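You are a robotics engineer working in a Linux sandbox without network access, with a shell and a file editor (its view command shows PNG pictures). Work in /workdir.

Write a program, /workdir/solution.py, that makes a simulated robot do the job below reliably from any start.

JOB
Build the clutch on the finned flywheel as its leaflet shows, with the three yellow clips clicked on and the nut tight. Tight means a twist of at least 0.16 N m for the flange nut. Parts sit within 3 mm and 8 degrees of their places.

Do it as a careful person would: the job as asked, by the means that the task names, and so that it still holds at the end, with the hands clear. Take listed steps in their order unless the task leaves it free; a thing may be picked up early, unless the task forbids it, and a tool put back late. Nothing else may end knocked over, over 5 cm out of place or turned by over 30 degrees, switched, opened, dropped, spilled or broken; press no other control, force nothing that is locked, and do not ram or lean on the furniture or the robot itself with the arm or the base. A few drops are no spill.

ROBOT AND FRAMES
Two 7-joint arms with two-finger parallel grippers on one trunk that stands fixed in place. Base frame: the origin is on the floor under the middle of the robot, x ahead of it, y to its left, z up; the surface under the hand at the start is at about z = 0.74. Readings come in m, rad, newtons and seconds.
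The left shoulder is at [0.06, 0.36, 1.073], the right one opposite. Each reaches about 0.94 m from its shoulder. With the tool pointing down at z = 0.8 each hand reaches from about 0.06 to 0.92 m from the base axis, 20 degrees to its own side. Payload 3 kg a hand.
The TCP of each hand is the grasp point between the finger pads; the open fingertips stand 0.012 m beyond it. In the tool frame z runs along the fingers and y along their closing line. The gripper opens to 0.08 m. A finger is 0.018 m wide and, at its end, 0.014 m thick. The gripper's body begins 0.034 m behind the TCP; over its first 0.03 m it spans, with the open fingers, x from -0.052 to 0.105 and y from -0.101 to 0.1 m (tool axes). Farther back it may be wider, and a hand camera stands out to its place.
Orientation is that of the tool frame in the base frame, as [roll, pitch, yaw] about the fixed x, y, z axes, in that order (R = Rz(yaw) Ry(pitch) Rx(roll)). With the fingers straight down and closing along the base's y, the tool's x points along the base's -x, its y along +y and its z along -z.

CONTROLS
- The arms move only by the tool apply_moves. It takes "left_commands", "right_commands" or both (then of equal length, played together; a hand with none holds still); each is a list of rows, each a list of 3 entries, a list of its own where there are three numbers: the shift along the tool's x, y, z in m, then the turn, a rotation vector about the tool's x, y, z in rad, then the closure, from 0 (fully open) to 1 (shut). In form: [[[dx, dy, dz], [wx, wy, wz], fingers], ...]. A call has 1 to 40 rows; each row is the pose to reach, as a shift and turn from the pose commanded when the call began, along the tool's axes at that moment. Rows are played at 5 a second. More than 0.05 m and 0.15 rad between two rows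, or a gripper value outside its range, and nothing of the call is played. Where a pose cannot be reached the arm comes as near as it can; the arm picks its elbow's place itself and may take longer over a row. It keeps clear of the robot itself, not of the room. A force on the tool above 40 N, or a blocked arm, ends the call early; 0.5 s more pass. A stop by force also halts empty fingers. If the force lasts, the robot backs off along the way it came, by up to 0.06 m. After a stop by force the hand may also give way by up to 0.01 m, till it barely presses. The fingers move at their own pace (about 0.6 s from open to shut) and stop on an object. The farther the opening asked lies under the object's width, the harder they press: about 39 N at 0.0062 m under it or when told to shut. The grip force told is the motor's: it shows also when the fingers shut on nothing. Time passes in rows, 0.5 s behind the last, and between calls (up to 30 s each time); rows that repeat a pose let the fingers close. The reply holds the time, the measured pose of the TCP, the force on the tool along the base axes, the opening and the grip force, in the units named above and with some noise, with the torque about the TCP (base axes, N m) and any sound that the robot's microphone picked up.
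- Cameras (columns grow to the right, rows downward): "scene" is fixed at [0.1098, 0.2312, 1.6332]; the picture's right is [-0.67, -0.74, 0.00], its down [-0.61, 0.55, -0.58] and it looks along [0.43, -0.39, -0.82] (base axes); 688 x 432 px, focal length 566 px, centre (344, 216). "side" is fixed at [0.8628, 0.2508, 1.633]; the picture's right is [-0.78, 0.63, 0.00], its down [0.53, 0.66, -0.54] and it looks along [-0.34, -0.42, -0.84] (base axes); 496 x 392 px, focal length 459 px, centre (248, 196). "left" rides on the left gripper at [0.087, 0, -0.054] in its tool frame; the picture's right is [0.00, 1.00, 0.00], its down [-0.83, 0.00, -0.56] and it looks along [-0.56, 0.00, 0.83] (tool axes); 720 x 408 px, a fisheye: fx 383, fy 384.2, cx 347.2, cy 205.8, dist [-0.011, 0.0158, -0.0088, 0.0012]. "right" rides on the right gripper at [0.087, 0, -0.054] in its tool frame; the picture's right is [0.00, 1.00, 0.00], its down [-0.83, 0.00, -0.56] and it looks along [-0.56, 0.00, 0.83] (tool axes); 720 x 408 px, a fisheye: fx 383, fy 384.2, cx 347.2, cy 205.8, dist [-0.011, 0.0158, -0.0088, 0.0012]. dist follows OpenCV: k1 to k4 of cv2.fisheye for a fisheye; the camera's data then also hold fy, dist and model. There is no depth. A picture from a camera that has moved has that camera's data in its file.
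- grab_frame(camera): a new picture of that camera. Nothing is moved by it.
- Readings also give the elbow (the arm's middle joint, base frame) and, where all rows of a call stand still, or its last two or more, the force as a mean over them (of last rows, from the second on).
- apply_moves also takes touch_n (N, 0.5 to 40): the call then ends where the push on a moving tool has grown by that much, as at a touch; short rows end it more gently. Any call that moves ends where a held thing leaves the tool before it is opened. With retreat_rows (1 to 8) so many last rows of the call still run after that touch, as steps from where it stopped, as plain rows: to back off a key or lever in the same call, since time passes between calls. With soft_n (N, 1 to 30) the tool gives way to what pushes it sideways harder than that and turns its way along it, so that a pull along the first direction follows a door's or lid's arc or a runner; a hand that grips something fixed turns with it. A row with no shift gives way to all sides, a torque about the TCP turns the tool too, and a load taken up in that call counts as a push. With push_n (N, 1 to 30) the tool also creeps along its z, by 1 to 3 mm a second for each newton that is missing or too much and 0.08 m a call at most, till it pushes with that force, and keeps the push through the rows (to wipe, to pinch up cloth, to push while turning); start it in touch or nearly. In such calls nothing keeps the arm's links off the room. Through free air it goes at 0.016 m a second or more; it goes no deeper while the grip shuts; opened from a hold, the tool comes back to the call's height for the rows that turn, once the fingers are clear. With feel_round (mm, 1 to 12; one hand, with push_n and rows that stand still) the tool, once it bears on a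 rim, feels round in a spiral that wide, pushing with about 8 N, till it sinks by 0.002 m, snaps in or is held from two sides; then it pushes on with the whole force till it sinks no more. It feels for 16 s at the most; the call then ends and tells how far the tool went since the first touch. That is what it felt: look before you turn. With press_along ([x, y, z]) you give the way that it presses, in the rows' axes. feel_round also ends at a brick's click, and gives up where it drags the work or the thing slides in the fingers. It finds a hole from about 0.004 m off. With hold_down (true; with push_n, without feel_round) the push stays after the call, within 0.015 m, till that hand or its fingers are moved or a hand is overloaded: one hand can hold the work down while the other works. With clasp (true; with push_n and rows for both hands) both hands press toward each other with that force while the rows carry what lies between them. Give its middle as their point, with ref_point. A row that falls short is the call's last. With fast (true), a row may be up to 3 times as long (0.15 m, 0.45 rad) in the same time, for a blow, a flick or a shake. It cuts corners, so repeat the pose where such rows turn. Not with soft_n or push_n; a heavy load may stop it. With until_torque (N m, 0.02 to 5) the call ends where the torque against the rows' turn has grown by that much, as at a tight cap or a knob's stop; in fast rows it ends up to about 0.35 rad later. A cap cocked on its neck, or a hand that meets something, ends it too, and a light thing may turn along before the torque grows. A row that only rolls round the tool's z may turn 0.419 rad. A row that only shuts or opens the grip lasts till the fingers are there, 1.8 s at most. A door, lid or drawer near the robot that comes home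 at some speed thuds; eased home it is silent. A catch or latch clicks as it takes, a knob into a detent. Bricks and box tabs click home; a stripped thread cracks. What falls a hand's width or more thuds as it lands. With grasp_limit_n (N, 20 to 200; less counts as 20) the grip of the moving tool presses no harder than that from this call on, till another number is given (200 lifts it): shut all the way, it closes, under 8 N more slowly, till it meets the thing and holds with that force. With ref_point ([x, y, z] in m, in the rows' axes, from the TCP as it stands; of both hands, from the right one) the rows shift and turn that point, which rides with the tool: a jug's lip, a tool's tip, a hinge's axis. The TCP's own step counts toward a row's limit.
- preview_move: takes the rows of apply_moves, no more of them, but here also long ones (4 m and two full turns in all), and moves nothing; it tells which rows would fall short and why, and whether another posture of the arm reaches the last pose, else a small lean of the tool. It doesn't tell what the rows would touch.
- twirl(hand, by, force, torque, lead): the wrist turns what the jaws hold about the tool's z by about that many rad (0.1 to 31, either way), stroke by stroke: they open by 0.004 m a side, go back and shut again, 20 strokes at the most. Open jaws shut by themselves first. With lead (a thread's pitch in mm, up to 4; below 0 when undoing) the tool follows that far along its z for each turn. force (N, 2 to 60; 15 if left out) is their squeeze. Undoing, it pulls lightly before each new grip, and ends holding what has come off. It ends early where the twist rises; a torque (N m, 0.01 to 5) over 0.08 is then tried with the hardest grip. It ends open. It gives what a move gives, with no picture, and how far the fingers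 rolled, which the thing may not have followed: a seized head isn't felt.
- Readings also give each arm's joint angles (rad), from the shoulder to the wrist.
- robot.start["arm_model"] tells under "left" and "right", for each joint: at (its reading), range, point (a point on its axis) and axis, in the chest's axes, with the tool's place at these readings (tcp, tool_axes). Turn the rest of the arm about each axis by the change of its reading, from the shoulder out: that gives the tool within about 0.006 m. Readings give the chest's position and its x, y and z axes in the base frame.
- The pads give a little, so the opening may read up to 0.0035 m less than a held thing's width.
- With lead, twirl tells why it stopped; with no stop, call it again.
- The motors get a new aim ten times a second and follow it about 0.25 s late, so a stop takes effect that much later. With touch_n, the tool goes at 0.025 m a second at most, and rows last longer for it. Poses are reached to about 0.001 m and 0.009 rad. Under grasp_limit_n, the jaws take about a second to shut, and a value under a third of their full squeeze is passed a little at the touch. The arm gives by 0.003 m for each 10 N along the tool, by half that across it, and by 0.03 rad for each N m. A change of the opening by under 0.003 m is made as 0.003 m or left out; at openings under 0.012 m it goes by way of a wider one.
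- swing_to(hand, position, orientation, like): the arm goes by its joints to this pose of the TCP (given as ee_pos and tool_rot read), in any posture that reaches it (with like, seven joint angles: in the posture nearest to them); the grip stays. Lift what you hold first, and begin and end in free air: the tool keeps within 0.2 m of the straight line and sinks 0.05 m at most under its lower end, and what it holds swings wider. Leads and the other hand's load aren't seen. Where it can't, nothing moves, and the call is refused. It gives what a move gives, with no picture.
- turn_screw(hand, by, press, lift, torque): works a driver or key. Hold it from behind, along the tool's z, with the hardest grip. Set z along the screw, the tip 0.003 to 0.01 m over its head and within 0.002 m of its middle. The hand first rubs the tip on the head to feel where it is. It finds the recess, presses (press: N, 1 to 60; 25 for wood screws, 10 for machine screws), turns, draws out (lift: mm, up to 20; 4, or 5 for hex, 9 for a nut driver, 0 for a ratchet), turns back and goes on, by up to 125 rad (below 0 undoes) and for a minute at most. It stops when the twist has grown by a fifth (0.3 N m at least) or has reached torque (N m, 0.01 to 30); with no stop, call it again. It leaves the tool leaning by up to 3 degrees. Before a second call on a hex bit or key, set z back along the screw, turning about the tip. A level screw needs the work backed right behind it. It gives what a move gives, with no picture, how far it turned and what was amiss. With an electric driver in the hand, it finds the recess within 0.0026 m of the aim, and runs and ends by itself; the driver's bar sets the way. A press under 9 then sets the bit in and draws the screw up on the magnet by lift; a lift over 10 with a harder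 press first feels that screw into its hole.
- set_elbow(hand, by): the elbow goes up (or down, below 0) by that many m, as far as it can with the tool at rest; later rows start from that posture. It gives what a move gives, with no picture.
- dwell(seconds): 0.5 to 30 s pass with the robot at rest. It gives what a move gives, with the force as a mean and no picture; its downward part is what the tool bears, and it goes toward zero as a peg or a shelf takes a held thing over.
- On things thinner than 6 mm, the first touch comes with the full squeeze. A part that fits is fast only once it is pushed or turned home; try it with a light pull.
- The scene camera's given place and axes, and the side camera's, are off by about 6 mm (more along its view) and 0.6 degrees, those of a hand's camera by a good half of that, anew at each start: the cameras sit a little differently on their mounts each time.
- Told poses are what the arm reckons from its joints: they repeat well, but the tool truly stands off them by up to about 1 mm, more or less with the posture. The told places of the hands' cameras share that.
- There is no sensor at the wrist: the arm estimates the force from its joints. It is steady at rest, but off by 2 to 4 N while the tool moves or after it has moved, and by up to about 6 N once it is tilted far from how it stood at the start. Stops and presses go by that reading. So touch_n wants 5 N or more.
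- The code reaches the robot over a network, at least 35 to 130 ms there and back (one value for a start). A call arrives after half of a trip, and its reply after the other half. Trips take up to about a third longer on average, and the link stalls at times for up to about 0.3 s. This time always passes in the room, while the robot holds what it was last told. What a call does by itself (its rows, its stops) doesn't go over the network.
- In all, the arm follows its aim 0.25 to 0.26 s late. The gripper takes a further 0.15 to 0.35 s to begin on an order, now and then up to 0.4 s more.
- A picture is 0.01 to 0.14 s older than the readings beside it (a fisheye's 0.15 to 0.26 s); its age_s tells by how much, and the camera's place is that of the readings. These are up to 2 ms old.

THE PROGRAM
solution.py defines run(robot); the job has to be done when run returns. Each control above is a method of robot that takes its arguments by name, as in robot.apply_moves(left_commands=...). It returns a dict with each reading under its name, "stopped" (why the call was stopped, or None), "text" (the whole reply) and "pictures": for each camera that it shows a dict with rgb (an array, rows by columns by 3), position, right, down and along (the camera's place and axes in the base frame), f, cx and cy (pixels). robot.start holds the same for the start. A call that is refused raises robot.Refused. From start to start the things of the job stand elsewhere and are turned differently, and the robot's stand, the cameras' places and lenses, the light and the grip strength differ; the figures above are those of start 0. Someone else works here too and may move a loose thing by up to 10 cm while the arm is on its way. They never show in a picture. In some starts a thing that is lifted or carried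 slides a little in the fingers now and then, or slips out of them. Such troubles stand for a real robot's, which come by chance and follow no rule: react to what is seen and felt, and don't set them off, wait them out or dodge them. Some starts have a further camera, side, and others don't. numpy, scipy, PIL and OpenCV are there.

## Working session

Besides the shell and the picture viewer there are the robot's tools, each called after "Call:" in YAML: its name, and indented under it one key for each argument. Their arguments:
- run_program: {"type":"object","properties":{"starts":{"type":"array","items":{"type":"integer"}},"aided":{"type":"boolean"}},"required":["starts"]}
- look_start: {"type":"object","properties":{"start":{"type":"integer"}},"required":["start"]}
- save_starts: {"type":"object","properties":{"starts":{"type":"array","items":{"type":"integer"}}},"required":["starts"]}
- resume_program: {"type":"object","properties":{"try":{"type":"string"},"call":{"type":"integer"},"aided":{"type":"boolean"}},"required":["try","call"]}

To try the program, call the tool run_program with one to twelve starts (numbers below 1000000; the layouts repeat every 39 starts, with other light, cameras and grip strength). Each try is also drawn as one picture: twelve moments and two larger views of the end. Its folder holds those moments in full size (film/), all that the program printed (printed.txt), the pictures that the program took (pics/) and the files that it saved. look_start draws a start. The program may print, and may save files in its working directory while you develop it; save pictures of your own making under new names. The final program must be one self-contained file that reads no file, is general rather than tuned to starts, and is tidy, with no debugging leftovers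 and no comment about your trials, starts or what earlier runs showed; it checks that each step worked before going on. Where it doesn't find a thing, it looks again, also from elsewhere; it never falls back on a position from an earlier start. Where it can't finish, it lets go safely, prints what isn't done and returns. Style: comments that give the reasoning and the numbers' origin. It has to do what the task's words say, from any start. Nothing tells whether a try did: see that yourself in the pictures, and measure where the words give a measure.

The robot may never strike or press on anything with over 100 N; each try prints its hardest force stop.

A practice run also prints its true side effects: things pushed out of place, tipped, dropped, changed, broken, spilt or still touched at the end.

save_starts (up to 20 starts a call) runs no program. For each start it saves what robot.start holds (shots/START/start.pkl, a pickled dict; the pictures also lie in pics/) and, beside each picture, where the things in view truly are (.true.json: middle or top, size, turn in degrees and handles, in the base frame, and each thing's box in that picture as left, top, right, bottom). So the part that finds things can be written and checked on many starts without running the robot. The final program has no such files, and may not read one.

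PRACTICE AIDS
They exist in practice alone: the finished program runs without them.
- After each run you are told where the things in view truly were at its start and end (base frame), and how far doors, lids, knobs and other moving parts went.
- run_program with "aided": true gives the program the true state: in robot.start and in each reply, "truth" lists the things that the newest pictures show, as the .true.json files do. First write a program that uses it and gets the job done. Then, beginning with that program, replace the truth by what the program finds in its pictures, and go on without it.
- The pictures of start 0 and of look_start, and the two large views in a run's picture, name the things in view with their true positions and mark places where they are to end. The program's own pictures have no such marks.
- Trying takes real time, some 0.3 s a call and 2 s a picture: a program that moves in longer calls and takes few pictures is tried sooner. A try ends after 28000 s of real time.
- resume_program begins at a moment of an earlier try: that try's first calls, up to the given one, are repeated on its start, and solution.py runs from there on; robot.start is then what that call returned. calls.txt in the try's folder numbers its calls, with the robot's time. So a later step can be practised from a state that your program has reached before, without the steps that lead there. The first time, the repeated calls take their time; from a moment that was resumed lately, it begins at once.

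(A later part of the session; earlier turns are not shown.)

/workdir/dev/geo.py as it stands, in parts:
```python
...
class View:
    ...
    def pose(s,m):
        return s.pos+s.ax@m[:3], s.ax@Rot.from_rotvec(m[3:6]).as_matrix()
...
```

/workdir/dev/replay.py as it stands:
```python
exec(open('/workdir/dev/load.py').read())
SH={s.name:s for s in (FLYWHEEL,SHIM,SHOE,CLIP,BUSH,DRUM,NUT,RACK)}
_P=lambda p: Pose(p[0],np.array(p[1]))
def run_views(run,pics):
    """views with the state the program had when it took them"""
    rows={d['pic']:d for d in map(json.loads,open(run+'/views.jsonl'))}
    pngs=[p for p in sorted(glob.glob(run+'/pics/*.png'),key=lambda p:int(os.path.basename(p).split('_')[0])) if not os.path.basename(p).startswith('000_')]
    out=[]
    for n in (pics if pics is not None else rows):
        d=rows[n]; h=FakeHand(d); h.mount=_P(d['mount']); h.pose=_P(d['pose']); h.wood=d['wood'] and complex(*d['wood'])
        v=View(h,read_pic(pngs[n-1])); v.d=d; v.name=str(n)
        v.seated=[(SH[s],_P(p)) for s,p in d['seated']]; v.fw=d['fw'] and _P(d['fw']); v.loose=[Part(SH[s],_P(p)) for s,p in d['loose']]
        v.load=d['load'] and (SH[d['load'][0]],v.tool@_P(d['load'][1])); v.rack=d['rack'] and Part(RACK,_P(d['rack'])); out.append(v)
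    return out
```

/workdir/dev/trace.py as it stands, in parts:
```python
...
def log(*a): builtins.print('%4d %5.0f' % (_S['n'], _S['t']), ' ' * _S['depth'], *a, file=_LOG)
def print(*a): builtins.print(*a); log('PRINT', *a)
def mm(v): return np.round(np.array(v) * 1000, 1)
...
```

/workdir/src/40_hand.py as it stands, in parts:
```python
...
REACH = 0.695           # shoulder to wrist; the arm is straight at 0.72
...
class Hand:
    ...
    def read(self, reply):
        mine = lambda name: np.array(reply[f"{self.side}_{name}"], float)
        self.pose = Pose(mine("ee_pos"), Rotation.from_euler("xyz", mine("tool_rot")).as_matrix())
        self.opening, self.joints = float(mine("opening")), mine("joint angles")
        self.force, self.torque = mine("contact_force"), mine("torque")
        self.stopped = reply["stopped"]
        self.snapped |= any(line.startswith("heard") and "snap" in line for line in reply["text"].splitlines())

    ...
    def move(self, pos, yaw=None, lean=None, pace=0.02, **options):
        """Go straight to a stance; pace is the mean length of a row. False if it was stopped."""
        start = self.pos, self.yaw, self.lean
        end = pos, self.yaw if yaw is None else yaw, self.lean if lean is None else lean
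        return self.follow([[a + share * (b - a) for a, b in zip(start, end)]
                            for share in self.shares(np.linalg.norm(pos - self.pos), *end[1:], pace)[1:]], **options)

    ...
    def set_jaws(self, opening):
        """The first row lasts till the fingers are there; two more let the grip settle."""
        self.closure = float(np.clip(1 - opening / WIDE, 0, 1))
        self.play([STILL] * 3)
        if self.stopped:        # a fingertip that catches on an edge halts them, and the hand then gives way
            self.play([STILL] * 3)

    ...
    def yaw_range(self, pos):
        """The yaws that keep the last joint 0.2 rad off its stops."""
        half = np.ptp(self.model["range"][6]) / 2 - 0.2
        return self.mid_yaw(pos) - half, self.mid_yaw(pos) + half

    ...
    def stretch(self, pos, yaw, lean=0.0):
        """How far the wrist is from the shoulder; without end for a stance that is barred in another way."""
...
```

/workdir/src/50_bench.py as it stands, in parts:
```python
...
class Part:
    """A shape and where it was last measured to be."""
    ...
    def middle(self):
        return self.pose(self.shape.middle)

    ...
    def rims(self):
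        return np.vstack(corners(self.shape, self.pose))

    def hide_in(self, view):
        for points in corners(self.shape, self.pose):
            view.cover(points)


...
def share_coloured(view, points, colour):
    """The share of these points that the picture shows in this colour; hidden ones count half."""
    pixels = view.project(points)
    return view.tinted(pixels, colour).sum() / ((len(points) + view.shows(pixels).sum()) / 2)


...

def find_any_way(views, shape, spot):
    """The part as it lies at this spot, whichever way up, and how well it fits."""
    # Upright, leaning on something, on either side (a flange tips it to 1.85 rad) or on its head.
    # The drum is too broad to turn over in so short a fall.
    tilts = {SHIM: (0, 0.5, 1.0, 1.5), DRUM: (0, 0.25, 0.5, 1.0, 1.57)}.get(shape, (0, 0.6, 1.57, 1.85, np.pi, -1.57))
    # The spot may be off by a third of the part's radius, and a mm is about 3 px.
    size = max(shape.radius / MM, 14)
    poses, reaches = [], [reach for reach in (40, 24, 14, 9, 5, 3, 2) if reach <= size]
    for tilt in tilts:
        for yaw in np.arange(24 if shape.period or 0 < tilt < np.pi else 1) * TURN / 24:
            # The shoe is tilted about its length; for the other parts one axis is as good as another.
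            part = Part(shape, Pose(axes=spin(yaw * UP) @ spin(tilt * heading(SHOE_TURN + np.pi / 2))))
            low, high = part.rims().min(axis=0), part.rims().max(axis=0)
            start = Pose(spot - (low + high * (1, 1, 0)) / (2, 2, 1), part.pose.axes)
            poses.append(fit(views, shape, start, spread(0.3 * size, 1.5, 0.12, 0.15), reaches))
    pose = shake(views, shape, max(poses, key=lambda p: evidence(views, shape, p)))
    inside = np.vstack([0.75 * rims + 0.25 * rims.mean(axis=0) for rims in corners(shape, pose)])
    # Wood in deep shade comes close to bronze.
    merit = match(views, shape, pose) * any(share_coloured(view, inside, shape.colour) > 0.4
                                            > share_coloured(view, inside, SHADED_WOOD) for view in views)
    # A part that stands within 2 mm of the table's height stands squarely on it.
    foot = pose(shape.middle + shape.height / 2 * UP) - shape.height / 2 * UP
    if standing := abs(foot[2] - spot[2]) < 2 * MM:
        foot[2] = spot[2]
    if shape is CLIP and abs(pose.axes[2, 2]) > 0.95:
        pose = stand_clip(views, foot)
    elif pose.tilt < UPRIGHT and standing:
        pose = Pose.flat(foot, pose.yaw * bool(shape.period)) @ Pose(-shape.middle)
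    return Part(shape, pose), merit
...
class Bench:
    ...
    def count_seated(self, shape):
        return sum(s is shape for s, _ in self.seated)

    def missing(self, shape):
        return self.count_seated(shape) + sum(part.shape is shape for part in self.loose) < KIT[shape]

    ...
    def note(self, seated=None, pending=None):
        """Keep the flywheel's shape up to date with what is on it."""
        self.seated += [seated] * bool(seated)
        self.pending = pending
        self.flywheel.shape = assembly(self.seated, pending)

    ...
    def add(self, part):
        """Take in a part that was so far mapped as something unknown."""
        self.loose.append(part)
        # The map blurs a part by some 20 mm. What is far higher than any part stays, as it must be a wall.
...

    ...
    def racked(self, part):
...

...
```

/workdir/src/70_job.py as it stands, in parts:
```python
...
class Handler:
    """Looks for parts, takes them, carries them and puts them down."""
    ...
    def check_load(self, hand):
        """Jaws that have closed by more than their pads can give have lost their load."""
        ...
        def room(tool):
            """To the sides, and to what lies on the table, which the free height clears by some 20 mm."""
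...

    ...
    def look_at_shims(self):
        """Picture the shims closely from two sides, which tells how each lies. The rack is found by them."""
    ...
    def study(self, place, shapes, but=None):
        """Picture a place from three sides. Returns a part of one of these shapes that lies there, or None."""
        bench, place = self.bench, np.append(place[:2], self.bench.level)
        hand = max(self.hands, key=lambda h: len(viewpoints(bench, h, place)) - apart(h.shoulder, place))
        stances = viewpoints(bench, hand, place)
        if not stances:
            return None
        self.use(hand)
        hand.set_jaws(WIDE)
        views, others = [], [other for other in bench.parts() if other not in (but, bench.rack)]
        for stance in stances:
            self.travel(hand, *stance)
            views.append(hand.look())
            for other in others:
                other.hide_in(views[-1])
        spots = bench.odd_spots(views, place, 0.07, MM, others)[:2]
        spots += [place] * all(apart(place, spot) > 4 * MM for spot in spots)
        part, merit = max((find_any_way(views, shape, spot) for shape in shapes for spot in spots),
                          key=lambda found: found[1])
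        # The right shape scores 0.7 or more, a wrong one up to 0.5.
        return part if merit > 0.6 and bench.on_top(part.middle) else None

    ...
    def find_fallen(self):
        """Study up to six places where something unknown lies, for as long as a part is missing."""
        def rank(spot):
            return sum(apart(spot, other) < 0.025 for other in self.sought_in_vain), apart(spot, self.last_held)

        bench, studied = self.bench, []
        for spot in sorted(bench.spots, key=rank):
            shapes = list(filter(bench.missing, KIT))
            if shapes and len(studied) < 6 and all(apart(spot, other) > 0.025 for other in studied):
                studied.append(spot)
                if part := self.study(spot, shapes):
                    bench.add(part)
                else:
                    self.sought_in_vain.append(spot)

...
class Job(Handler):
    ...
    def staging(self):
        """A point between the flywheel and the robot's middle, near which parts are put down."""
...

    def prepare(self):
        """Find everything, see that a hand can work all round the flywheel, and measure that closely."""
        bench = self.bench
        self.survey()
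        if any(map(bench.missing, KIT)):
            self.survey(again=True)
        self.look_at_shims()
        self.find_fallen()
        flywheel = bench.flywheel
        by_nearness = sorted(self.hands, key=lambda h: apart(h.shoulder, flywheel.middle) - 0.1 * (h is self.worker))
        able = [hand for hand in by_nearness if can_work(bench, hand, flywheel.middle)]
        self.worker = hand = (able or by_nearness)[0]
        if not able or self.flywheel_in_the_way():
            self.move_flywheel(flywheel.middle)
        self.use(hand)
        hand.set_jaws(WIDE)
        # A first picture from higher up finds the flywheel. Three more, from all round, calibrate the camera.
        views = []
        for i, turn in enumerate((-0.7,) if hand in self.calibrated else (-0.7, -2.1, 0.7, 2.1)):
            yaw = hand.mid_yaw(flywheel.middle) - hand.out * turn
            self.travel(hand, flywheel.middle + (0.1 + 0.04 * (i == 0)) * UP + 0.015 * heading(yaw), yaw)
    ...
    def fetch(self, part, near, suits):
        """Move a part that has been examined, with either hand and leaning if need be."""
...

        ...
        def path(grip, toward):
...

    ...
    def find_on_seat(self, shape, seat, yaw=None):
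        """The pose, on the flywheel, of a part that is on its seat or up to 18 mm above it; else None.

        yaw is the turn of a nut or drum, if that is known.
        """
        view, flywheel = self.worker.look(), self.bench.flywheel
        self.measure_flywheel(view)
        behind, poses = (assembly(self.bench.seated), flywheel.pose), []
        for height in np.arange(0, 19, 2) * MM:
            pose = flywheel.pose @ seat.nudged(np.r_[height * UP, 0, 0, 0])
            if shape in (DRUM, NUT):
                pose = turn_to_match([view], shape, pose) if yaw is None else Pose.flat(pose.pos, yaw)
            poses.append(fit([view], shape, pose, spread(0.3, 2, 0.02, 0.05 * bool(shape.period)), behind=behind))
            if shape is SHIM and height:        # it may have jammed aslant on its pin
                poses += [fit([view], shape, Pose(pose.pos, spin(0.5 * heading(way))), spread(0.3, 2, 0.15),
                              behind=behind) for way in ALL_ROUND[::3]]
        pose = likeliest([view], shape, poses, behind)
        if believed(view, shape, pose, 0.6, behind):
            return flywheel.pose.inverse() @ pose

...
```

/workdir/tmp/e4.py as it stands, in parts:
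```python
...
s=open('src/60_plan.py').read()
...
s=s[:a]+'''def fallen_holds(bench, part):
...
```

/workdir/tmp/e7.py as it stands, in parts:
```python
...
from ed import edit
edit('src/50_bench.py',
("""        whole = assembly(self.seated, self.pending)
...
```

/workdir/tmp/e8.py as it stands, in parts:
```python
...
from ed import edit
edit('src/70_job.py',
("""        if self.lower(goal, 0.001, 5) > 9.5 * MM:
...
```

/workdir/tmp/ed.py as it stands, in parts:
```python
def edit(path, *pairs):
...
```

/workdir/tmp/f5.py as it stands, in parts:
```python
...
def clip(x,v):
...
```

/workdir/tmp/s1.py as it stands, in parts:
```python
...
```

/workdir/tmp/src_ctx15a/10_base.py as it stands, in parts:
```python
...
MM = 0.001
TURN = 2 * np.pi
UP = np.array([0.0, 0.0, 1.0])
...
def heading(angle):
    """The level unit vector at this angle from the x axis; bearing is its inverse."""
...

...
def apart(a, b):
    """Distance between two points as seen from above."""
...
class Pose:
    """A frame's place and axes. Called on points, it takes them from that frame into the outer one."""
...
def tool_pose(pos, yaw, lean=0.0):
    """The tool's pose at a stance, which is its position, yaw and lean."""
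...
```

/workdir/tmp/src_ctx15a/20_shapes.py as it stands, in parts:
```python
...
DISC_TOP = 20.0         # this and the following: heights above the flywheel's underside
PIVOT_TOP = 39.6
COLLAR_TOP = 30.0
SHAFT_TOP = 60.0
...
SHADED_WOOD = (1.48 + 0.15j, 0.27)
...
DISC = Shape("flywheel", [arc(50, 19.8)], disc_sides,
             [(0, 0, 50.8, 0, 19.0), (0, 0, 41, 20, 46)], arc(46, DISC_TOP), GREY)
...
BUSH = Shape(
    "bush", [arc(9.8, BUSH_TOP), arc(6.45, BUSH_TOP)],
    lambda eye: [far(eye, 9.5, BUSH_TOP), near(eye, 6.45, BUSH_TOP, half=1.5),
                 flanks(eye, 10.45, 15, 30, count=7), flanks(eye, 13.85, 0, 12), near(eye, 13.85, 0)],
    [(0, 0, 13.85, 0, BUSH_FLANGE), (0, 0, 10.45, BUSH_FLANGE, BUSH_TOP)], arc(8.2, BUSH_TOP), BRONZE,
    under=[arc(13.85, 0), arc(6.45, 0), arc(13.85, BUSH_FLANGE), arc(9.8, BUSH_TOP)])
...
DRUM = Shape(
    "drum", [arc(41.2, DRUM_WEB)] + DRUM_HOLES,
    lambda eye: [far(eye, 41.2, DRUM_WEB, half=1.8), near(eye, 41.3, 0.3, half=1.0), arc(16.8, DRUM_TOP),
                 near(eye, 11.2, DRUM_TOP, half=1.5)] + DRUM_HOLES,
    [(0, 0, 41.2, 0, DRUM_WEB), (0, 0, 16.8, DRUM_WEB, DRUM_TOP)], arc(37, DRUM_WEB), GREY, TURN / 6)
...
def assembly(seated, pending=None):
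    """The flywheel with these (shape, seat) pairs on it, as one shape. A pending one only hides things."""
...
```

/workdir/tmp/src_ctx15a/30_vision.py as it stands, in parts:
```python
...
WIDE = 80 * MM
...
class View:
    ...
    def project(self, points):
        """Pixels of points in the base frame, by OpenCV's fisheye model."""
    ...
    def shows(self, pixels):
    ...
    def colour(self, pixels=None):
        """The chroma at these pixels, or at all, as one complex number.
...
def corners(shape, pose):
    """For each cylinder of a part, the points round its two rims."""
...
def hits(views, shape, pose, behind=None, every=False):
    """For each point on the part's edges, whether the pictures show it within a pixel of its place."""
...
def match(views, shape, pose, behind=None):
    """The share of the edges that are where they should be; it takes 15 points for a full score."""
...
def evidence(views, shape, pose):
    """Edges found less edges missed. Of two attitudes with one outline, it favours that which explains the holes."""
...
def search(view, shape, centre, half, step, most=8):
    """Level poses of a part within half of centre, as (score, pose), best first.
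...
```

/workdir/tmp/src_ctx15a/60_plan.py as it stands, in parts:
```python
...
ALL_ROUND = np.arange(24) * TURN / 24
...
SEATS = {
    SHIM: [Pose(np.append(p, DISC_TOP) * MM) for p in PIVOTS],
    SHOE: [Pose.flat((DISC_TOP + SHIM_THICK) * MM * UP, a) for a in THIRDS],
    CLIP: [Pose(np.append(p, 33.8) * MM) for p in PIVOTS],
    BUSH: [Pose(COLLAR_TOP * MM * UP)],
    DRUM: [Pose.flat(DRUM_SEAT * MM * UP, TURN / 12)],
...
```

```bash
cd /workdir && awk '$1>=418 && $1<=452' runs/067_start193/log.txt | grep -v "route ->" | cut -c1-150 | tail -42; P=$(awk '$1>=441 && $1<=452' runs/067_start193/log.txt | grep "look ->" | tail -3 | awk '{print $6}'); python3 tmp/s1.py 067_start193 shoe 399 -232 $P
```

```text
 418   543    take shoe [ 360.5 -228.8   11.1] y32.8 t3.14 right yaw 3.16 lean 0.40 feel 0
 419   552     . r [ 400.4 -229.5  109.7] o61.6 g0 F [2.6, -1.9, -0.5] Tz -0.11 e-335  
 420   556     . r [ 426.9 -231.3  100.3] o61.6 g0 F [0.9, -2.6, 1.1] Tz -0.03 e-318 swing 
 421   557     . r [ 403.5 -231.3   46.2] o61.6 g0 F [1.1, -2.6, 1.0] Tz -0.01 e-305  
 423   558     look -> pic 106 yaw 3.16 lean 0.40
 424   559     . r [ 397.6 -232.9   37.8] o61.6 g0 F [2.1, -0.8, 0.9] Tz 0.04 e-304  
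 425   559     . r [ 398.6 -231.1   38.3] o61.6 g0 F [1.3, -2.0, 1.6] Tz -0.05 e-304  
 426   560     . r [ 398.2 -232.2   36.7] o61.6 g0 F [1.9, -1.5, 1.0] Tz -0.01 e-304  
 427   562     . r [ 389.4 -231.7   16.6] o61.6 g0 F [2.8, -1.2, 2.7] Tz 0.04 e-299 {'touch_n': 8} 
 428   564     . r [ 389.4 -231.7   16.7] o50.4 g44 F [2.9, -1.0, 2.8] Tz 0.05 e-298  
 430   565     look -> pic 107 yaw 3.16 lean 0.40
 430   565       refit shoe [-1.6 -1.1  0.6] m0.79
 431   566     . r [ 396.1 -231.4   31.5] o50.4 g44 F [0.4, -3.4, -2.8] Tz -0.18 e-303  
 431   566    put_down shoe
 432   575      . r [ 401.7 -226.9   35.3] o50.4 g44 F [1.0, -0.7, -0.1] Tz 0.13 e-151  
 432   575     carry -> True
 433   576     . r [ 402.5 -227.3   24.7] o50.4 g44 F [1.8, -1.2, 0.7] Tz 0.18 e-145 {'touch_n': 6} 
 434   578     . r [ 402.6 -227.3   24.7] o61.4 g0 F [1.8, -1.1, 1.3] Tz 0.18 e-145  
 435   580     . r [ 480.  -227.1  101.3] o61.4 g0 F [-0.6, -1.1, -0.7] Tz -0.01 e-170  
 435   580  mount ======== shoe
 435   580   examine shoe [ 395.2 -206.7   -0.4] y-115.3 t0.00 right yaw 1.69 lean 0.00 feel 0
 436   581    . r [ 479.3 -227.4  140.1] o61.4 g0 F [1.3, -0.6, -1.4] Tz 0.03 e-179  
 437   582    . r [ 479.5 -227.9  179.2] o61.4 g0 F [1.4, -2.2, -1.0] Tz -0.14 e-194  
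 438   585    . r [ 479.6 -227.9  179.1] o61.4 g0 F [1.8, -1.8, -0.8] Tz -0.25 e-344 swing 
 439   588    . r [ 480.2 -227.7  179.6] o61.4 g0 F [0.3, 0.5, 0.5] Tz -0.07 e-340 swing 
 440   589    . r [ 402.3 -232.7  100.1] o61.4 g0 F [3.0, -1.7, 1.8] Tz 0.04 e-331 swing 
 442   590    look -> pic 108 yaw 1.69 lean 0.00
 442   590    locate -> False shoe [ 395.2 -206.7   -0.4] y-115.3 t0.00 m0.25 
 442   590    study ['shoe'] [ 400. -230.]
 443   592     . r [ 402.6 -232.7  100.3] o80.0 g0 F [2.7, -1.4, 2.2] Tz 0.03 e-331  
 444   596     . r [ 400.5 -229.9  109.8] o80.0 g0 F [1.8, -1.4, -0.4] Tz -0.03 e-333 swing 
 446   598     look -> pic 109 yaw -1.04 lean 0.00
 447   600     . r [ 400.6 -230.   109.7] o80.0 g0 F [1.2, -0.3, -0.5] Tz -0.1 e-334 swing 
 449   601     look -> pic 110 yaw 0.26 lean 0.00
 450   604     . r [ 400.7 -229.8  109.8] o80.0 g0 F [0.8, -1.2, 1.2] Tz -0.07 e-334 swing 
 452   605     look -> pic 111 yaw 1.58 lean 0.00
 452   605       any_way shoe [ 399.6 -227.1] [ 404.7 -231.3  -11.7] y-92.5 t1.57 merit 0.00 m0.85
 452   605       any_way shoe [ 399. -250.] [ 391.5 -252.6   34.3] y-88.6 t1.55 merit 0.00 m0.48
 452   605    study -> None
 452   605  PRINT Setback 2: the shoe is not where it was.
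 452   605  prepare 
 452   605   survey {}
[ 0.4047 -0.2313  0.7283] 1.5703194473551176 0.0 [np.float64(0.74), np.float64(0.89), np.float64(0.97)] low -0.4503363041479247
```

View /workdir/tmp/v.png

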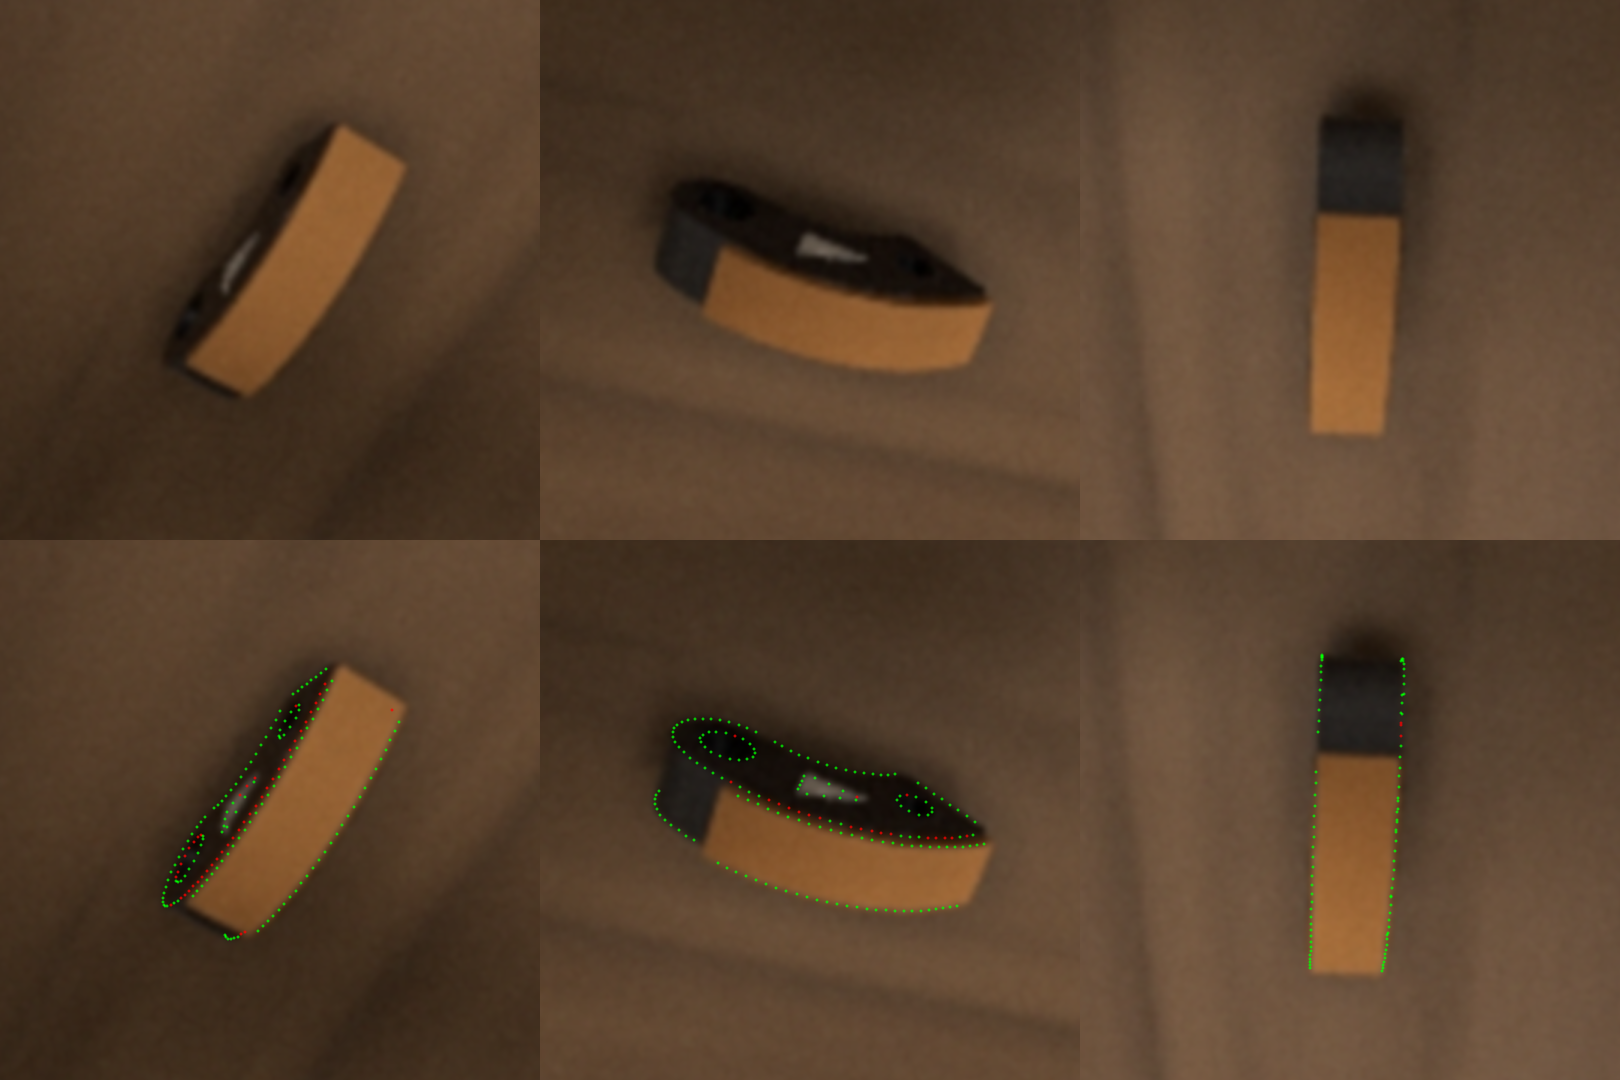

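```bash
cd /workdir && cat > tmp/h7.py <<'E'
exec(open('/workdir/dev/replay.py').read())
import re
def views_of(run,pics,sh,spot):
    vs=run_views(run,pics); spot[2]=vs[0].d['level']
    for v in vs:
        Part(assembly(v.seated),v.fw).hide_in(v)
        for o in v.loose:
            if not (o.shape is sh and apart(o.middle,spot)<0.05): o.hide_in(v)
    return vs
if __name__=='__main__':
  out=[]
  for f in sorted(glob.glob('runs/0[56]*/log.txt'))[int(sys.argv[1])::2]:
    if not glob.glob(os.path.dirname(f)+'/pics/1*.png'): continue
    pics=[]; seen=set()
    for l in open(f):
        if ' study [' in l: pics=[]
        m=re.search(r'look -> pic (\d+)',l)
        if m: pics.append(int(m.group(1)))
        m=re.search(r'any_way (\w+) \[ *([-\d.]+) +([-\d.]+) *\] (.*)',l)
        if m:
            spot=np.array([float(m.group(2)),float(m.group(3)),0])*MM; key=(m.group(1),*np.round(spot/0.02))
            if key in seen: continue
            seen.add(key); sh=SH[m.group(1)]
            try: vs=views_of(os.path.dirname(f),pics,sh,spot)
            except Exception: continue
            _sh=shake; R=[]
            def shake(*a): R.append(_sh(*a)); return R[-1]
            p,me=find_any_way(vs,sh,spot); shake=_sh
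            out.append((os.path.dirname(f),list(pics),sh.name,spot,R[-1].pos,R[-1].axes,me))
  pickle.dump(out,open('tmp/h7_%s.pkl'%sys.argv[1],'wb'))
E
export OMP_NUM_THREADS=1 OPENBLAS_NUM_THREADS=1; python3 tmp/h7.py 0 & python3 tmp/h7.py 1; wait
cat > tmp/h8.py <<'E'
__name__='x'
exec(open('/workdir/tmp/h7.py').read())
rows=[]
for run,pics,name,spot,pos,axes,me in sum((pickle.load(open('tmp/h7_%d.pkl'%i,'rb')) for i in (0,1)),[]):
    sh=SH[name]; vs=views_of(run,pics,sh,spot); p=Pose(pos,axes); h=hits(vs,sh,p); m=match(vs,sh,p)
    if m<0.55: continue
    per=[match([v],sh,p) for v in vs]; ch=np.mean([match(vs,sh,Pose(pos+s*e*2*MM,axes)) for e in np.eye(3) for s in (1,-1)])
    c=p(sh.middle+sh.height/2*UP); R=Part(sh,p).rims(); vis=np.mean([v.shows(v.project(R)).mean() for v in vs])
    rows.append((m-ch,'%s %-4s %s t%.1f col%d m%.2f min%.2f sharp%.2f n%d vis%.2f low%.0f'%(run[5:].replace('_start','/'),name,np.round(c[:2]/MM),p.tilt,me>0,m,min(per),m-ch,len(h),vis,(R[:,2].min()-spot[2])/MM)))
for r in sorted(rows): print(r[1])
E
python3 tmp/h8.py
```

```text
067/193 shoe [822.  13.] t1.7 col1 m0.55 min0.25 sharp0.11 n327 vis1.00 low-8
067/193 shoe [822. -70.] t1.6 col1 m0.55 min0.26 sharp0.12 n328 vis1.00 low-7
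067/183 drum [931. 411.] t1.7 col1 m0.57 min0.45 sharp0.14 n261 vis1.00 low5
067/193 shoe [821.  24.] t1.7 col1 m0.57 min0.28 sharp0.16 n327 vis1.00 low-7
067/193 shoe [823.  -2.] t1.7 col1 m0.58 min0.32 sharp0.17 n328 vis1.00 low-0
066/184 shoe [730. 418.] t1.8 col0 m0.61 min0.54 sharp0.19 n326 vis1.00 low-0
061/173 shim [890. 412.] t1.5 col0 m0.61 min0.20 sharp0.19 n59 vis1.00 low-1
067/183 drum [949. 418.] t1.7 col1 m0.65 min0.45 sharp0.20 n143 vis1.00 low-5
067/182 drum [ 886. -350.] t1.6 col0 m0.67 min0.67 sharp0.21 n91 vis1.00 low3
061/173 shim [918. 395.] t1.5 col0 m0.79 min0.20 sharp0.25 n68 vis1.00 low-4
066/184 shoe [279. 155.] t1.4 col1 m0.68 min0.40 sharp0.25 n508 vis1.00 low-14
067/183 shim [ 338. -239.] t1.4 col0 m0.76 min0.39 sharp0.26 n82 vis1.00 low-5
067/183 shim [758. 352.] t1.7 col0 m0.86 min0.27 sharp0.27 n37 vis1.00 low1
061/173 shim [285. 419.] t1.8 col0 m0.76 min0.00 sharp0.28 n45 vis1.00 low-6
067/193 shoe [821. -20.] t2.4 col1 m0.59 min0.27 sharp0.30 n328 vis1.00 low5
067/186 nut  [ 487. -120.] t1.9 col1 m0.66 min0.61 sharp0.30 n335 vis1.00 low-1
067/186 nut  [ 487. -120.] t1.9 col1 m0.67 min0.64 sharp0.31 n335 vis1.00 low-1
061/173 shim [285. 157.] t1.4 col0 m0.88 min0.65 sharp0.32 n93 vis1.00 low-9
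066/182 shoe [ 820. -150.] t1.2 col1 m0.66 min0.34 sharp0.32 n498 vis1.00 low12
066/188 shoe [669. 503.] t2.3 col0 m0.67 min0.07 sharp0.33 n357 vis0.68 low-27
067/183 shim [337.  86.] t1.2 col0 m0.67 min0.26 sharp0.34 n78 vis1.00 low-2
067/183 shim [711. 308.] t1.3 col0 m0.68 min0.00 sharp0.36 n68 vis1.00 low6
056/133 shim [697.  65.] t1.4 col1 m0.76 min0.71 sharp0.36 n93 vis1.00 low3
067/183 shim [767. 360.] t1.8 col1 m0.73 min0.27 sharp0.36 n37 vis1.00 low2
061/173 shim [727. 416.] t2.1 col0 m0.86 min0.20 sharp0.37 n43 vis1.00 low-4
067/183 drum [ 672. -192.] t2.0 col0 m0.60 min0.07 sharp0.39 n42 vis0.09 low-15
067/182 drum [899.  86.] t1.2 col1 m0.66 min0.66 sharp0.39 n91 vis1.00 low-5
066/189 shoe [674. 502.] t2.3 col0 m0.73 min0.00 sharp0.40 n333 vis0.67 low-23
066/184 shoe [484. -45.] t1.6 col1 m0.83 min0.83 sharp0.40 n499 vis1.00 low-0
067/193 shoe [ 399. -232.] t1.6 col0 m0.85 min0.75 sharp0.40 n451 vis1.00 low-1
067/186 nut  [552.  85.] t2.0 col1 m0.71 min0.61 sharp0.41 n340 vis1.00 low1
067/186 nut  [552.  85.] t2.0 col1 m0.70 min0.61 sharp0.42 n340 vis1.00 low1
061/173 shim [702. 477.] t1.8 col1 m0.88 min0.20 sharp0.42 n43 vis1.00 low-5
066/184 shoe [484. -45.] t1.6 col1 m0.85 min0.82 sharp0.43 n499 vis1.00 low-0
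066/182 shoe [ 723. -210.] t1.9 col0 m0.82 min0.47 sharp0.43 n74 vis0.11 low-4
066/187 clip [ 645. -258.] t1.6 col1 m0.85 min0.78 sharp0.43 n225 vis1.00 low-0
066/187 nut  [ 614. -145.] t1.9 col1 m0.75 min0.65 sharp0.44 n326 vis1.00 low-1
066/187 nut  [ 614. -145.] t1.9 col1 m0.76 min0.72 sharp0.45 n338 vis1.00 low-1
056/113 nut  [ 847. -122.] t0.0 col1 m0.80 min0.78 sharp0.45 n190 vis1.00 low-1
067/182 clip [ 544. -150.] t1.6 col1 m0.81 min0.69 sharp0.45 n223 vis1.00 low-0
066/182 shoe [ 682. -180.] t2.8 col0 m0.90 min0.00 sharp0.47 n52 vis0.02 low-13
061/173 shim [823. 332.] t2.1 col0 m0.60 min0.00 sharp0.47 n45 vis1.00 low0
067/186 clip [ 526. -138.] t0.5 col1 m0.72 min0.51 sharp0.47 n123 vis0.56 low-0
066/187 nut  [367. -47.] t1.9 col1 m0.75 min0.68 sharp0.48 n340 vis1.00 low-1
066/187 nut  [367. -47.] t1.9 col1 m0.76 min0.69 sharp0.48 n340 vis1.00 low-1
066/185 shoe [685. -80.] t1.6 col1 m0.81 min0.70 sharp0.51 n486 vis1.00 low0
056/113 bush [ 870. -192.] t0.0 col1 m0.92 min0.91 sharp0.51 n160 vis1.00 low-0
066/187 clip [381. -19.] t1.6 col1 m0.84 min0.76 sharp0.55 n229 vis1.00 low-0
067/186 clip [ 486. -125.] t1.5 col1 m0.84 min0.70 sharp0.56 n224 vis1.00 low0
061/173 shim [920. 357.] t1.8 col0 m0.79 min0.00 sharp0.56 n43 vis1.00 low1
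067/193 shoe [909.  93.] t2.2 col1 m0.84 min0.84 sharp0.56 n167 vis1.00 low2
067/183 shim [692.  33.] t1.9 col0 m0.93 min0.20 sharp0.57 n43 vis1.00 low6
066/189 shoe [ 362. -127.] t1.6 col1 m0.86 min0.84 sharp0.57 n438 vis1.00 low0
067/183 drum [ 642. -185.] t2.0 col0 m0.82 min0.13 sharp0.57 n40 vis0.16 low-13
067/192 clip [693.   7.] t3.1 col1 m0.89 min0.73 sharp0.57 n231 vis1.00 low6
067/183 bush [ 571. -120.] t0.0 col1 m0.86 min0.84 sharp0.58 n240 vis1.00 low-0
066/182 shoe [ 591. -160.] t1.6 col1 m0.86 min0.82 sharp0.59 n500 vis1.00 low-0
067/190 drum [497. -69.] t0.9 col1 m0.85 min0.76 sharp0.60 n362 vis0.55 low-0
061/178 shoe [590. -31.] t0.4 col1 m0.93 min0.90 sharp0.60 n511 vis1.00 low-0
067/183 shim [780. 346.] t2.1 col0 m0.97 min0.33 sharp0.60 n37 vis1.00 low-4
061/173 shim [887. 376.] t1.8 col0 m0.84 min0.13 sharp0.60 n43 vis1.00 low2
067/192 shoe [696.   8.] t0.4 col1 m0.91 min0.86 sharp0.62 n514 vis1.00 low6
067/188 shoe [580. -27.] t0.4 col1 m0.92 min0.86 sharp0.62 n511 vis1.00 low-0
067/193 shoe [525. -15.] t3.1 col1 m0.93 min0.92 sharp0.62 n489 vis1.00 low-0
067/190 shoe [595. 116.] t0.2 col1 m0.90 min0.82 sharp0.63 n420 vis1.00 low0
066/182 shoe [ 472. -134.] t1.6 col1 m0.85 min0.80 sharp0.63 n399 vis1.00 low-0
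066/182 shoe [ 472. -134.] t1.6 col1 m0.85 min0.80 sharp0.63 n399 vis1.00 low-0
067/193 shoe [ 384. -231.] t3.1 col1 m0.95 min0.93 sharp0.63 n480 vis1.00 low-1
067/186 clip [691. -80.] t3.1 col1 m0.95 min0.93 sharp0.64 n129 vis0.58 low-0
067/188 clip [589.  12.] t0.1 col1 m0.92 min0.83 sharp0.65 n90 vis1.00 low6
067/188 clip [589.  12.] t0.1 col1 m0.92 min0.87 sharp0.65 n90 vis1.00 low6
067/190 shoe [599. 107.] t0.4 col1 m0.94 min0.91 sharp0.66 n515 vis1.00 low0
067/186 clip [ 553. -120.] t0.1 col1 m0.91 min0.87 sharp0.66 n90 vis1.00 low-1
067/190 shoe [564.  29.] t0.2 col1 m0.91 min0.81 sharp0.66 n420 vis1.00 low0
056/155 shoe [590. 114.] t0.2 col1 m0.96 min0.95 sharp0.67 n420 vis1.00 low-1
066/188 shoe [602. 106.] t0.4 col1 m0.96 min0.93 sharp0.68 n518 vis1.00 low1
058/157 clip [461. -80.] t1.5 col1 m0.93 min0.92 sharp0.68 n224 vis1.00 low-0
066/184 clip [ 485. -306.] t0.1 col1 m0.92 min0.77 sharp0.69 n90 vis1.00 low-1
067/191 clip [743. -60.] t0.1 col1 m0.93 min0.90 sharp0.69 n90 vis1.00 low15
061/179 drum [ 631. -215.] t0.3 col1 m0.95 min0.92 sharp0.69 n640 vis0.91 low-0
067/186 shoe [ 504. -143.] t0.3 col1 m0.96 min0.91 sharp0.70 n456 vis0.89 low0
056/155 shoe [568. 115.] t0.2 col1 m0.99 min0.98 sharp0.72 n420 vis1.00 low-1
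067/183 shoe [ 558. -121.] t0.0 col1 m1.00 min1.00 sharp0.75 n420 vis1.00 low-0
```

```bash
cd /workdir && python3 - <<'E'
import sys; sys.path.insert(0,'tmp')
from ed import edit
edit('src/50_bench.py',
('''def find_any_way(views, shape, spot):
    """The part as it lies at this spot, whichever way up, and how well it fits."""''',
'''def convincing(views, part):
    """Among so many attitudes, one fits by chance in some picture; a part that is there fits in all that show it."""
    found = [hits([view], part.shape, part.pose) for view in views]
    shares = [some.mean() for some in found if len(some) >= 15]
    inside = np.vstack([0.75 * rims + 0.25 * rims.mean(axis=0) for rims in corners(part.shape, part.pose)])
    # Wood in deep shade comes close to bronze. A shoe may show only its lining's colour; chance finds 180 edges at best.
    tinted = any(share_coloured(view, inside, part.shape.colour) > 0.4 > share_coloured(view, inside, SHADED_WOOD)
                 for view in views)
    return len(shares) > 1 and min(shares) > 0.5 and (tinted or evidence(views, part.shape, part.pose) > 230)


def find_any_way(views, shape, spot):
    """The part as it lies at this spot, whichever way up, and the share of its edges that show; 0 if it is not there."""'''),
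('''    inside = np.vstack([0.75 * rims + 0.25 * rims.mean(axis=0) for rims in corners(shape, pose)])
    # Wood in deep shade comes close to bronze.
    merit = match(views, shape, pose) * any(share_coloured(view, inside, shape.colour) > 0.4
                                            > share_coloured(view, inside, SHADED_WOOD) for view in views)
''','''    merit = match(views, shape, pose) * convincing(views, Part(shape, pose))
'''))
edit('src/70_job.py',
('''        if not stances:
            return None''','''        if len(stances) < 2:
            return None'''),
('''        part, merit = max((find_any_way''','''        if but is bench.flywheel:       # a drum that hangs on the stud rests with its rim on the disc
            spots = [place + (25 * heading(way) + DISC_TOP * UP) * MM for way in ALL_ROUND[::4]]
        part, merit = max((find_any_way'''),
('''        # The right shape scores 0.7 or more, a wrong one up to 0.5.
        return part if merit > 0.6 and''','''        return part if merit and'''),
('''        self.look_at_shims()
        self.find_fallen()
        flywheel = bench.flywheel
''','''        self.look_at_shims()
        self.find_fallen()
        flywheel = bench.flywheel
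        for part in bench.loose:        # a drum that has fallen onto the flywheel hides it, and cannot be tipped off
            if part.shape is DRUM and apart(part.middle, flywheel.middle) < DISC.radius + DRUM.radius / 2:
                self.fetch(part, self.staging(), lambda drum: True)
'''),
('''        bench, studied = self.bench, []
''','''        bench, studied = self.bench, []
        if bench.missing(DRUM) and bench.count_seated(BUSH):
            drum = self.study(bench.flywheel.middle, [DRUM], bench.flywheel)
            if drum and not drum.fallen and apart(drum.middle, bench.flywheel.middle) < 4 * MM:
                return bench.note(pending=(DRUM, SEATS[DRUM][0]))
            if drum:
                bench.add(drum)
'''))
E
cat > tmp/h8.py <<'E'
__name__='x'
exec(open('/workdir/tmp/h7.py').read())
rows=[]
for run,pics,name,spot,pos,axes,me in sum((pickle.load(open('tmp/h7_%d.pkl'%i,'rb')) for i in (0,1)),[]):
    sh=SH[name]; vs=views_of(run,pics,sh,spot); p=Pose(pos,axes); h=hits(vs,sh,p); m=match(vs,sh,p)
    per=[match([v],sh,p) for v in vs]; ok=convincing(vs,Part(sh,p))
    c=p(sh.middle+sh.height/2*UP); R=Part(sh,p).rims()
    likely=min(per)>0.5 and len(vs)>1 and m>0.65
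    if ok!=likely: print('%s %-4s %s t%.1f col%d m%.2f min%.2f n%d low%.0f'%(run[5:].replace('_start','/'),name,np.round(c[:2]/MM),p.tilt,me>0,m,min(per),len(h),(R[:,2].min()-spot[2])/MM),ok)
E
python3 tmp/h8.py; grep -v "route ->\|look ->\| \. [lr] " runs/067_start183/log.txt | grep "INJECT\|PRINT\|tip_fl\|study -> [a-z]\|fetch" | cut -c1-170 | head -24;  grep -v "route ->" runs/067_start190/log.txt | grep -B12 "Setback [34]" | cut -c1-220;  grep -v "route ->" runs/067_start191/log.txt | grep -B12 "Setback 1:" | cut -c1-220
```

```text
061/173 shim [285. 157.] t1.4 col0 m0.88 min0.65 n93 low-9 False
  77   108   PRINT INJECT shim flywheel [ 628. -172.]
  80   112  PRINT Setback 1: the shim has left the fingers.
 193   262   PRINT INJECT shim flywheel [ 678. -204.]
 196   267  PRINT Setback 2: the shim has left the fingers.
 307   421    study -> shim [767.1 360.8  10.9] y152.2 t1.75 ax [-0.21 -0.96 -0.17] 
 307   421   fetch shim
 307   421  PRINT Setback 3: no hand can get at the shim.
 453   636  PRINT Setback 4: the shim is not where it was.
 615   852   tip_flywheel 
 631   877  PRINT Setback 5: a shim was not to be seen on the table.
 733  1009  PRINT Setback 6: the shoe has left the fingers.
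 793  1088  PRINT Setback 7: the shoe has left the fingers.
 909  1230   fetch shoe
 933  1271  PRINT Setback 8: the shoe is not where it was.
 981  1336   fetch shoe
1005  1368    study -> shoe [ 558.7 -144.6   -0.1] y54.7 t0.00 ax [0. 0. 1.] 
1057  1432   PRINT Putting it back, as the clip has slid in the fingers.
1135  1522   fetch clip
1167  1568   PRINT Putting it back, as the clip has slid in the fingers.
1211  1632   fetch bush
1237  1668    study -> bush [ 570.8 -120.    -0.1] y0.0 t0.00 ax [0. 0. 1.] 
1285  1730   PRINT INJECT drum flywheel [ 670. -193.]
1288  1735  PRINT Setback 9: the drum has left the fingers.
1460  1996  PRINT Setback 10: the flywheel is not where it was.
 337   441     . r [588.3  24.9 100.5] o41.8 g0 F [-1.9, 0.4, 1.0] Tz 0.01 e-214 swing 
 338   443     . r [572.4  29.8  47.9] o41.8 g0 F [-2.1, -0.9, 1.6] Tz -0.02 e-203  
 340   444     look -> pic 84 yaw -0.26 lean -0.30
 341   444     . r [570.3  29.3  40.6] o41.8 g0 F [-1.8, -0.5, 0.5] Tz 0.06 e-204  
 342   445     . r [570.2  29.4  39.4] o41.8 g0 F [-1.2, 0.0, 0.7] Tz -0.01 e-203  
 343   446     . r [569.7  30.4  40.8] o41.8 g0 F [-1.1, 0.6, 0.5] Tz -0.02 e-203  
 344   448     . r [563.9  31.9  17.9] o41.8 g0 F [-0.1, 0.4, 0.4] Tz 0.03 e-198 {'touch_n': 8} 
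 345   449     . r [566.1  27.2  18.4] o24.7 g31 F [1.5, -8.0, 2.8] Tz -0.17 e-199  
 347   450     look -> pic 85 yaw -0.26 lean -0.30
 347   450       refit shoe [-0.4 -0.6 -0.1] m0.23
 348   452     . r [568.6  24.4  29.3] o22.3 g31 F [-2.6, -9.8, -3.0] Tz -0.29 e-203  
 349   453     . r [570.7  31.7  36.3] o22.1 g31 F [-0.7, 1.6, -1.0] Tz 0.06 e-203  
 349   453  PRINT Setback 3: the right hand did not get where it was sent.
--
 428   559    . r [ 379.7 -359.6  309.8] o58.8 g0 F [-1.4, 1.7, 0.5] Tz 0.01 e-359 swing 
 429   563    . l [801.2 179.4 100.5] o79.9 g0 F [0.6, -1.3, 0.1] Tz -0.02 e294 swing 
 431   564    look -> pic 106 yaw -0.51 lean 0.30
 431   564    locate -> True shoe [797.1 177.9  -0. ] y-61.5 t0.00 m0.95 
 431   564   fetch shoe
 431   564    take shoe [797.1 177.9  -0. ] y-61.5 t0.00 left yaw -0.52 lean 0.30 feel 0
 432   566     . l [801.  179.6 100.5] o60.0 g0 F [-1.2, -1.3, 1.3] Tz 0.12 e295  
 433   567     . l [814.5 171.5  49.9] o60.0 g0 F [1.1, -3.3, 2.2] Tz 0.02 e287  
 435   568     look -> pic 107 yaw -0.52 lean 0.30
 436   569     . l [817.1 171.2  41.7] o60.0 g0 F [-0.1, -1.6, 0.6] Tz 0.07 e288  
 437   570     . l [823.4 167.1  19. ] o60.0 g0 F [-2.5, -1.1, 2.4] Tz 0.2 e285 {'touch_n': 8} 
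 438   572     . l [823.5 167.   19.5] o0.0 g24 F [-1.9, -1.3, 2.2] Tz 0.06 e285  
 438   572  PRINT Setback 4: the jaws closed to 0.0 mm on the shoe.
 273   340    . r [ 774.3 -363.5  100.2] o58.8 g0 F [-1.1, -1.0, 0.7] Tz 0.01 e-360 swing 
 275   341    look -> pic 65 yaw -0.53 lean -0.00
 275   341    locate -> True clip [ 773.9 -364.     0. ] y0.0 t0.00 m1.00 
 275   341   take clip [ 773.9 -364.     0. ] y0.0 t0.00 right yaw -0.52 lean 0.00 feel 0
 276   342    . r [ 774.4 -363.2  100.4] o23.7 g0 F [-1.0, -1.0, 0.7] Tz 0.01 e-360  
 277   344    . r [ 773.7 -364.3   46.4] o23.7 g0 F [-0.4, -0.6, -0.6] Tz -0.07 e-358  
 279   345    look -> pic 66 yaw -0.52 lean 0.00
 280   346    . r [ 774.2 -363.6   37.1] o23.7 g0 F [-1.6, -0.2, -0.3] Tz 0.01 e-361  
 281   346    . r [ 773.7 -363.7   37.1] o23.7 g0 F [0.4, 0.3, -0.2] Tz 0.02 e-360  
 282   347    . r [ 774.1 -364.6   37.3] o23.7 g0 F [0.0, 0.8, 0.0] Tz -0.02 e-359  
 283   349    . r [ 773.9 -363.3   15.7] o23.7 g0 F [1.6, -0.2, 0.5] Tz -0.22 e-360 {'touch_n': 8} 
 284   351    . r [ 773.8 -363.2   15.6] o0.0 g23 F [1.6, -0.2, 0.4] Tz -0.22 e-360  
 284   351  PRINT Setback 1: the jaws closed to 0.0 mm on the clip.
```

```bash
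cd /workdir && python3 - <<'E'
import sys; sys.path.insert(0,'tmp')
from ed import edit
edit('src/70_job.py',
('''of a part that is on its seat or up to 18 mm above it; else None.''','''of a part that is on its seat or has stuck on its way down to it; else None.'''),
('''        for height in np.arange(0, 19, 2) * MM:''','''        for height in np.arange(0, SHAFT_TOP - COLLAR_TOP + 1 if shape is BUSH else PIVOT_TOP - DISC_TOP, 2) * MM:'''))
edit('src/50_bench.py',
('''    # Wood in deep shade comes close to bronze. A shoe may show only its lining's colour; chance finds 180 edges at best.
''','''    # Wood in deep shade comes close to bronze.
'''),
('''    return len(shares) > 1''','''    # A shoe may show only its lining's colour. Its edges then have to make up for that: chance gives 180 at best.
    return len(shares) > 1'''),
('''whichever way up, and the share of its edges that show; 0 if it is not there."""''','''whichever way up, and how well it matches: 0 if it is not there."""'''))
E
awk 'length>120' src/*.py
cat > dev/inject.py <<'E'

# ---- practice only: drop parts in awkward places ----
PATIENCE = 12
_I = dict(rng=None, plan=None)
KINDS = globals().get('KINDS', dict(aside=0.3, flywheel=0.35, near=0.35))
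def _rng(j):
    if _I['rng'] is None:
        r = _I['rng'] = np.random.default_rng(int(abs(j.bench.flywheel.middle[:2].sum()) * 1e7))
        w = np.array([1,1,1,1.3,1.3,1.3,1.3,1.3,1.3,3,4,3])
        _I['plan'] = {n: r.choice(list(KINDS), p=list(KINDS.values())) for n in r.choice(12, 3, replace=False, p=w/w.sum()).tolist()}
    return _I['rng']
def _due(j, kind): _rng(j); return _I['plan'].get(len(j.bench.seated)) == kind
def _drop(j, hand, what):
    print('INJECT', hand.load.part.shape.name, what, mm(hand.pos[:2]).round())
    _I['plan'].pop(len(j.bench.seated)); hand.set_jaws(hand.opening + 12 * MM); hand.move(hand.pos + 0.03 * UP); hand.set_jaws(0.0); j.check_load(hand)
_carry = Handler.carry
def _icarry(j, hand, pos, yaw, lean=0.0):
    r = _rng(j); b = j.bench; part = hand.load.part; sh = part.shape
    if part is not b.flywheel and _due(j, 'aside') and not hand.lean:
        for _ in range(20):
            others = [p for p in b.loose if p is not part and not b.racked(p)]
            if r.random() < 0.6 or not others: what = 'rack'; at = b.rack.pose(np.append(r.uniform(-1, 1, 2) * (0.06 + 0.6 * sh.radius, 0.013 + 0.6 * sh.radius), 0))
            else: o = others[r.integers(len(others))]; what = o.shape.name; at = o.middle + heading(r.uniform(0, TURN)) * (o.shape.radius + 0.6 * sh.radius) * np.sqrt(r.random())
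            at[2] = b.level + 0.03; y = np.clip(hand.yaw, *hand.yaw_range(at))
            if hand.stretch(at, y) < REACH - 0.02 and hand.room(b.fixtures, tool_pose(at, y), WIDE) > 0.02 and _carry(j, hand, at, y): _drop(j, hand, what)
    return _carry(j, hand, pos, yaw, lean)
Handler.carry = _icarry
_go = Handler.go
def _igo(j, hand, pos, yaw=None, lean=None, **o):
    if hand.load and j.bench.pending and o.get('pace') == 0.012 and yaw is not None:
        if _due(j, 'flywheel'): _go(j, hand, hand.pos + _rng(j).uniform(0.2, 0.95) * (pos - hand.pos), yaw, lean, **o); _drop(j, hand, 'flywheel')
        if _due(j, 'near'): d = _rng(j).uniform(0.5, 6); _go(j, hand, pos + d * MM * heading(_rng(j).uniform(0, TURN)), yaw, lean, **o); _drop(j, hand, 'near %.1f' % d)
    return _go(j, hand, pos, yaw, lean, **o)
Handler.go = _igo
E
grep -n "INJECT drum" -A4 runs/067_start182/log.txt runs/067_start183/log.txt runs/067_start190/log.txt | grep Setback;  grep -n "INJECT clip rack" -A4 runs/067_start1{88,91,92}/log.txt | grep Setback; dev/build.sh dev/trace.py dev/inject.py
```

```text
runs/067_start182/log.txt-986- 700   853  PRINT Setback 4: the drum has left the fingers.
runs/067_start183/log.txt-1728-1288  1735  PRINT Setback 9: the drum has left the fingers.
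runs/067_start190/log.txt-1187- 864  1140  PRINT Setback 7: the drum has left the fingers.
runs/067_start188/log.txt-944- 698   889  PRINT Setback 4: the clip has left the fingers.
runs/067_start191/log.txt-536- 378   471  PRINT Setback 2: the clip has left the fingers.
runs/067_start192/log.txt-780- 555   691  PRINT Setback 3: the clip has left the fingers.
```

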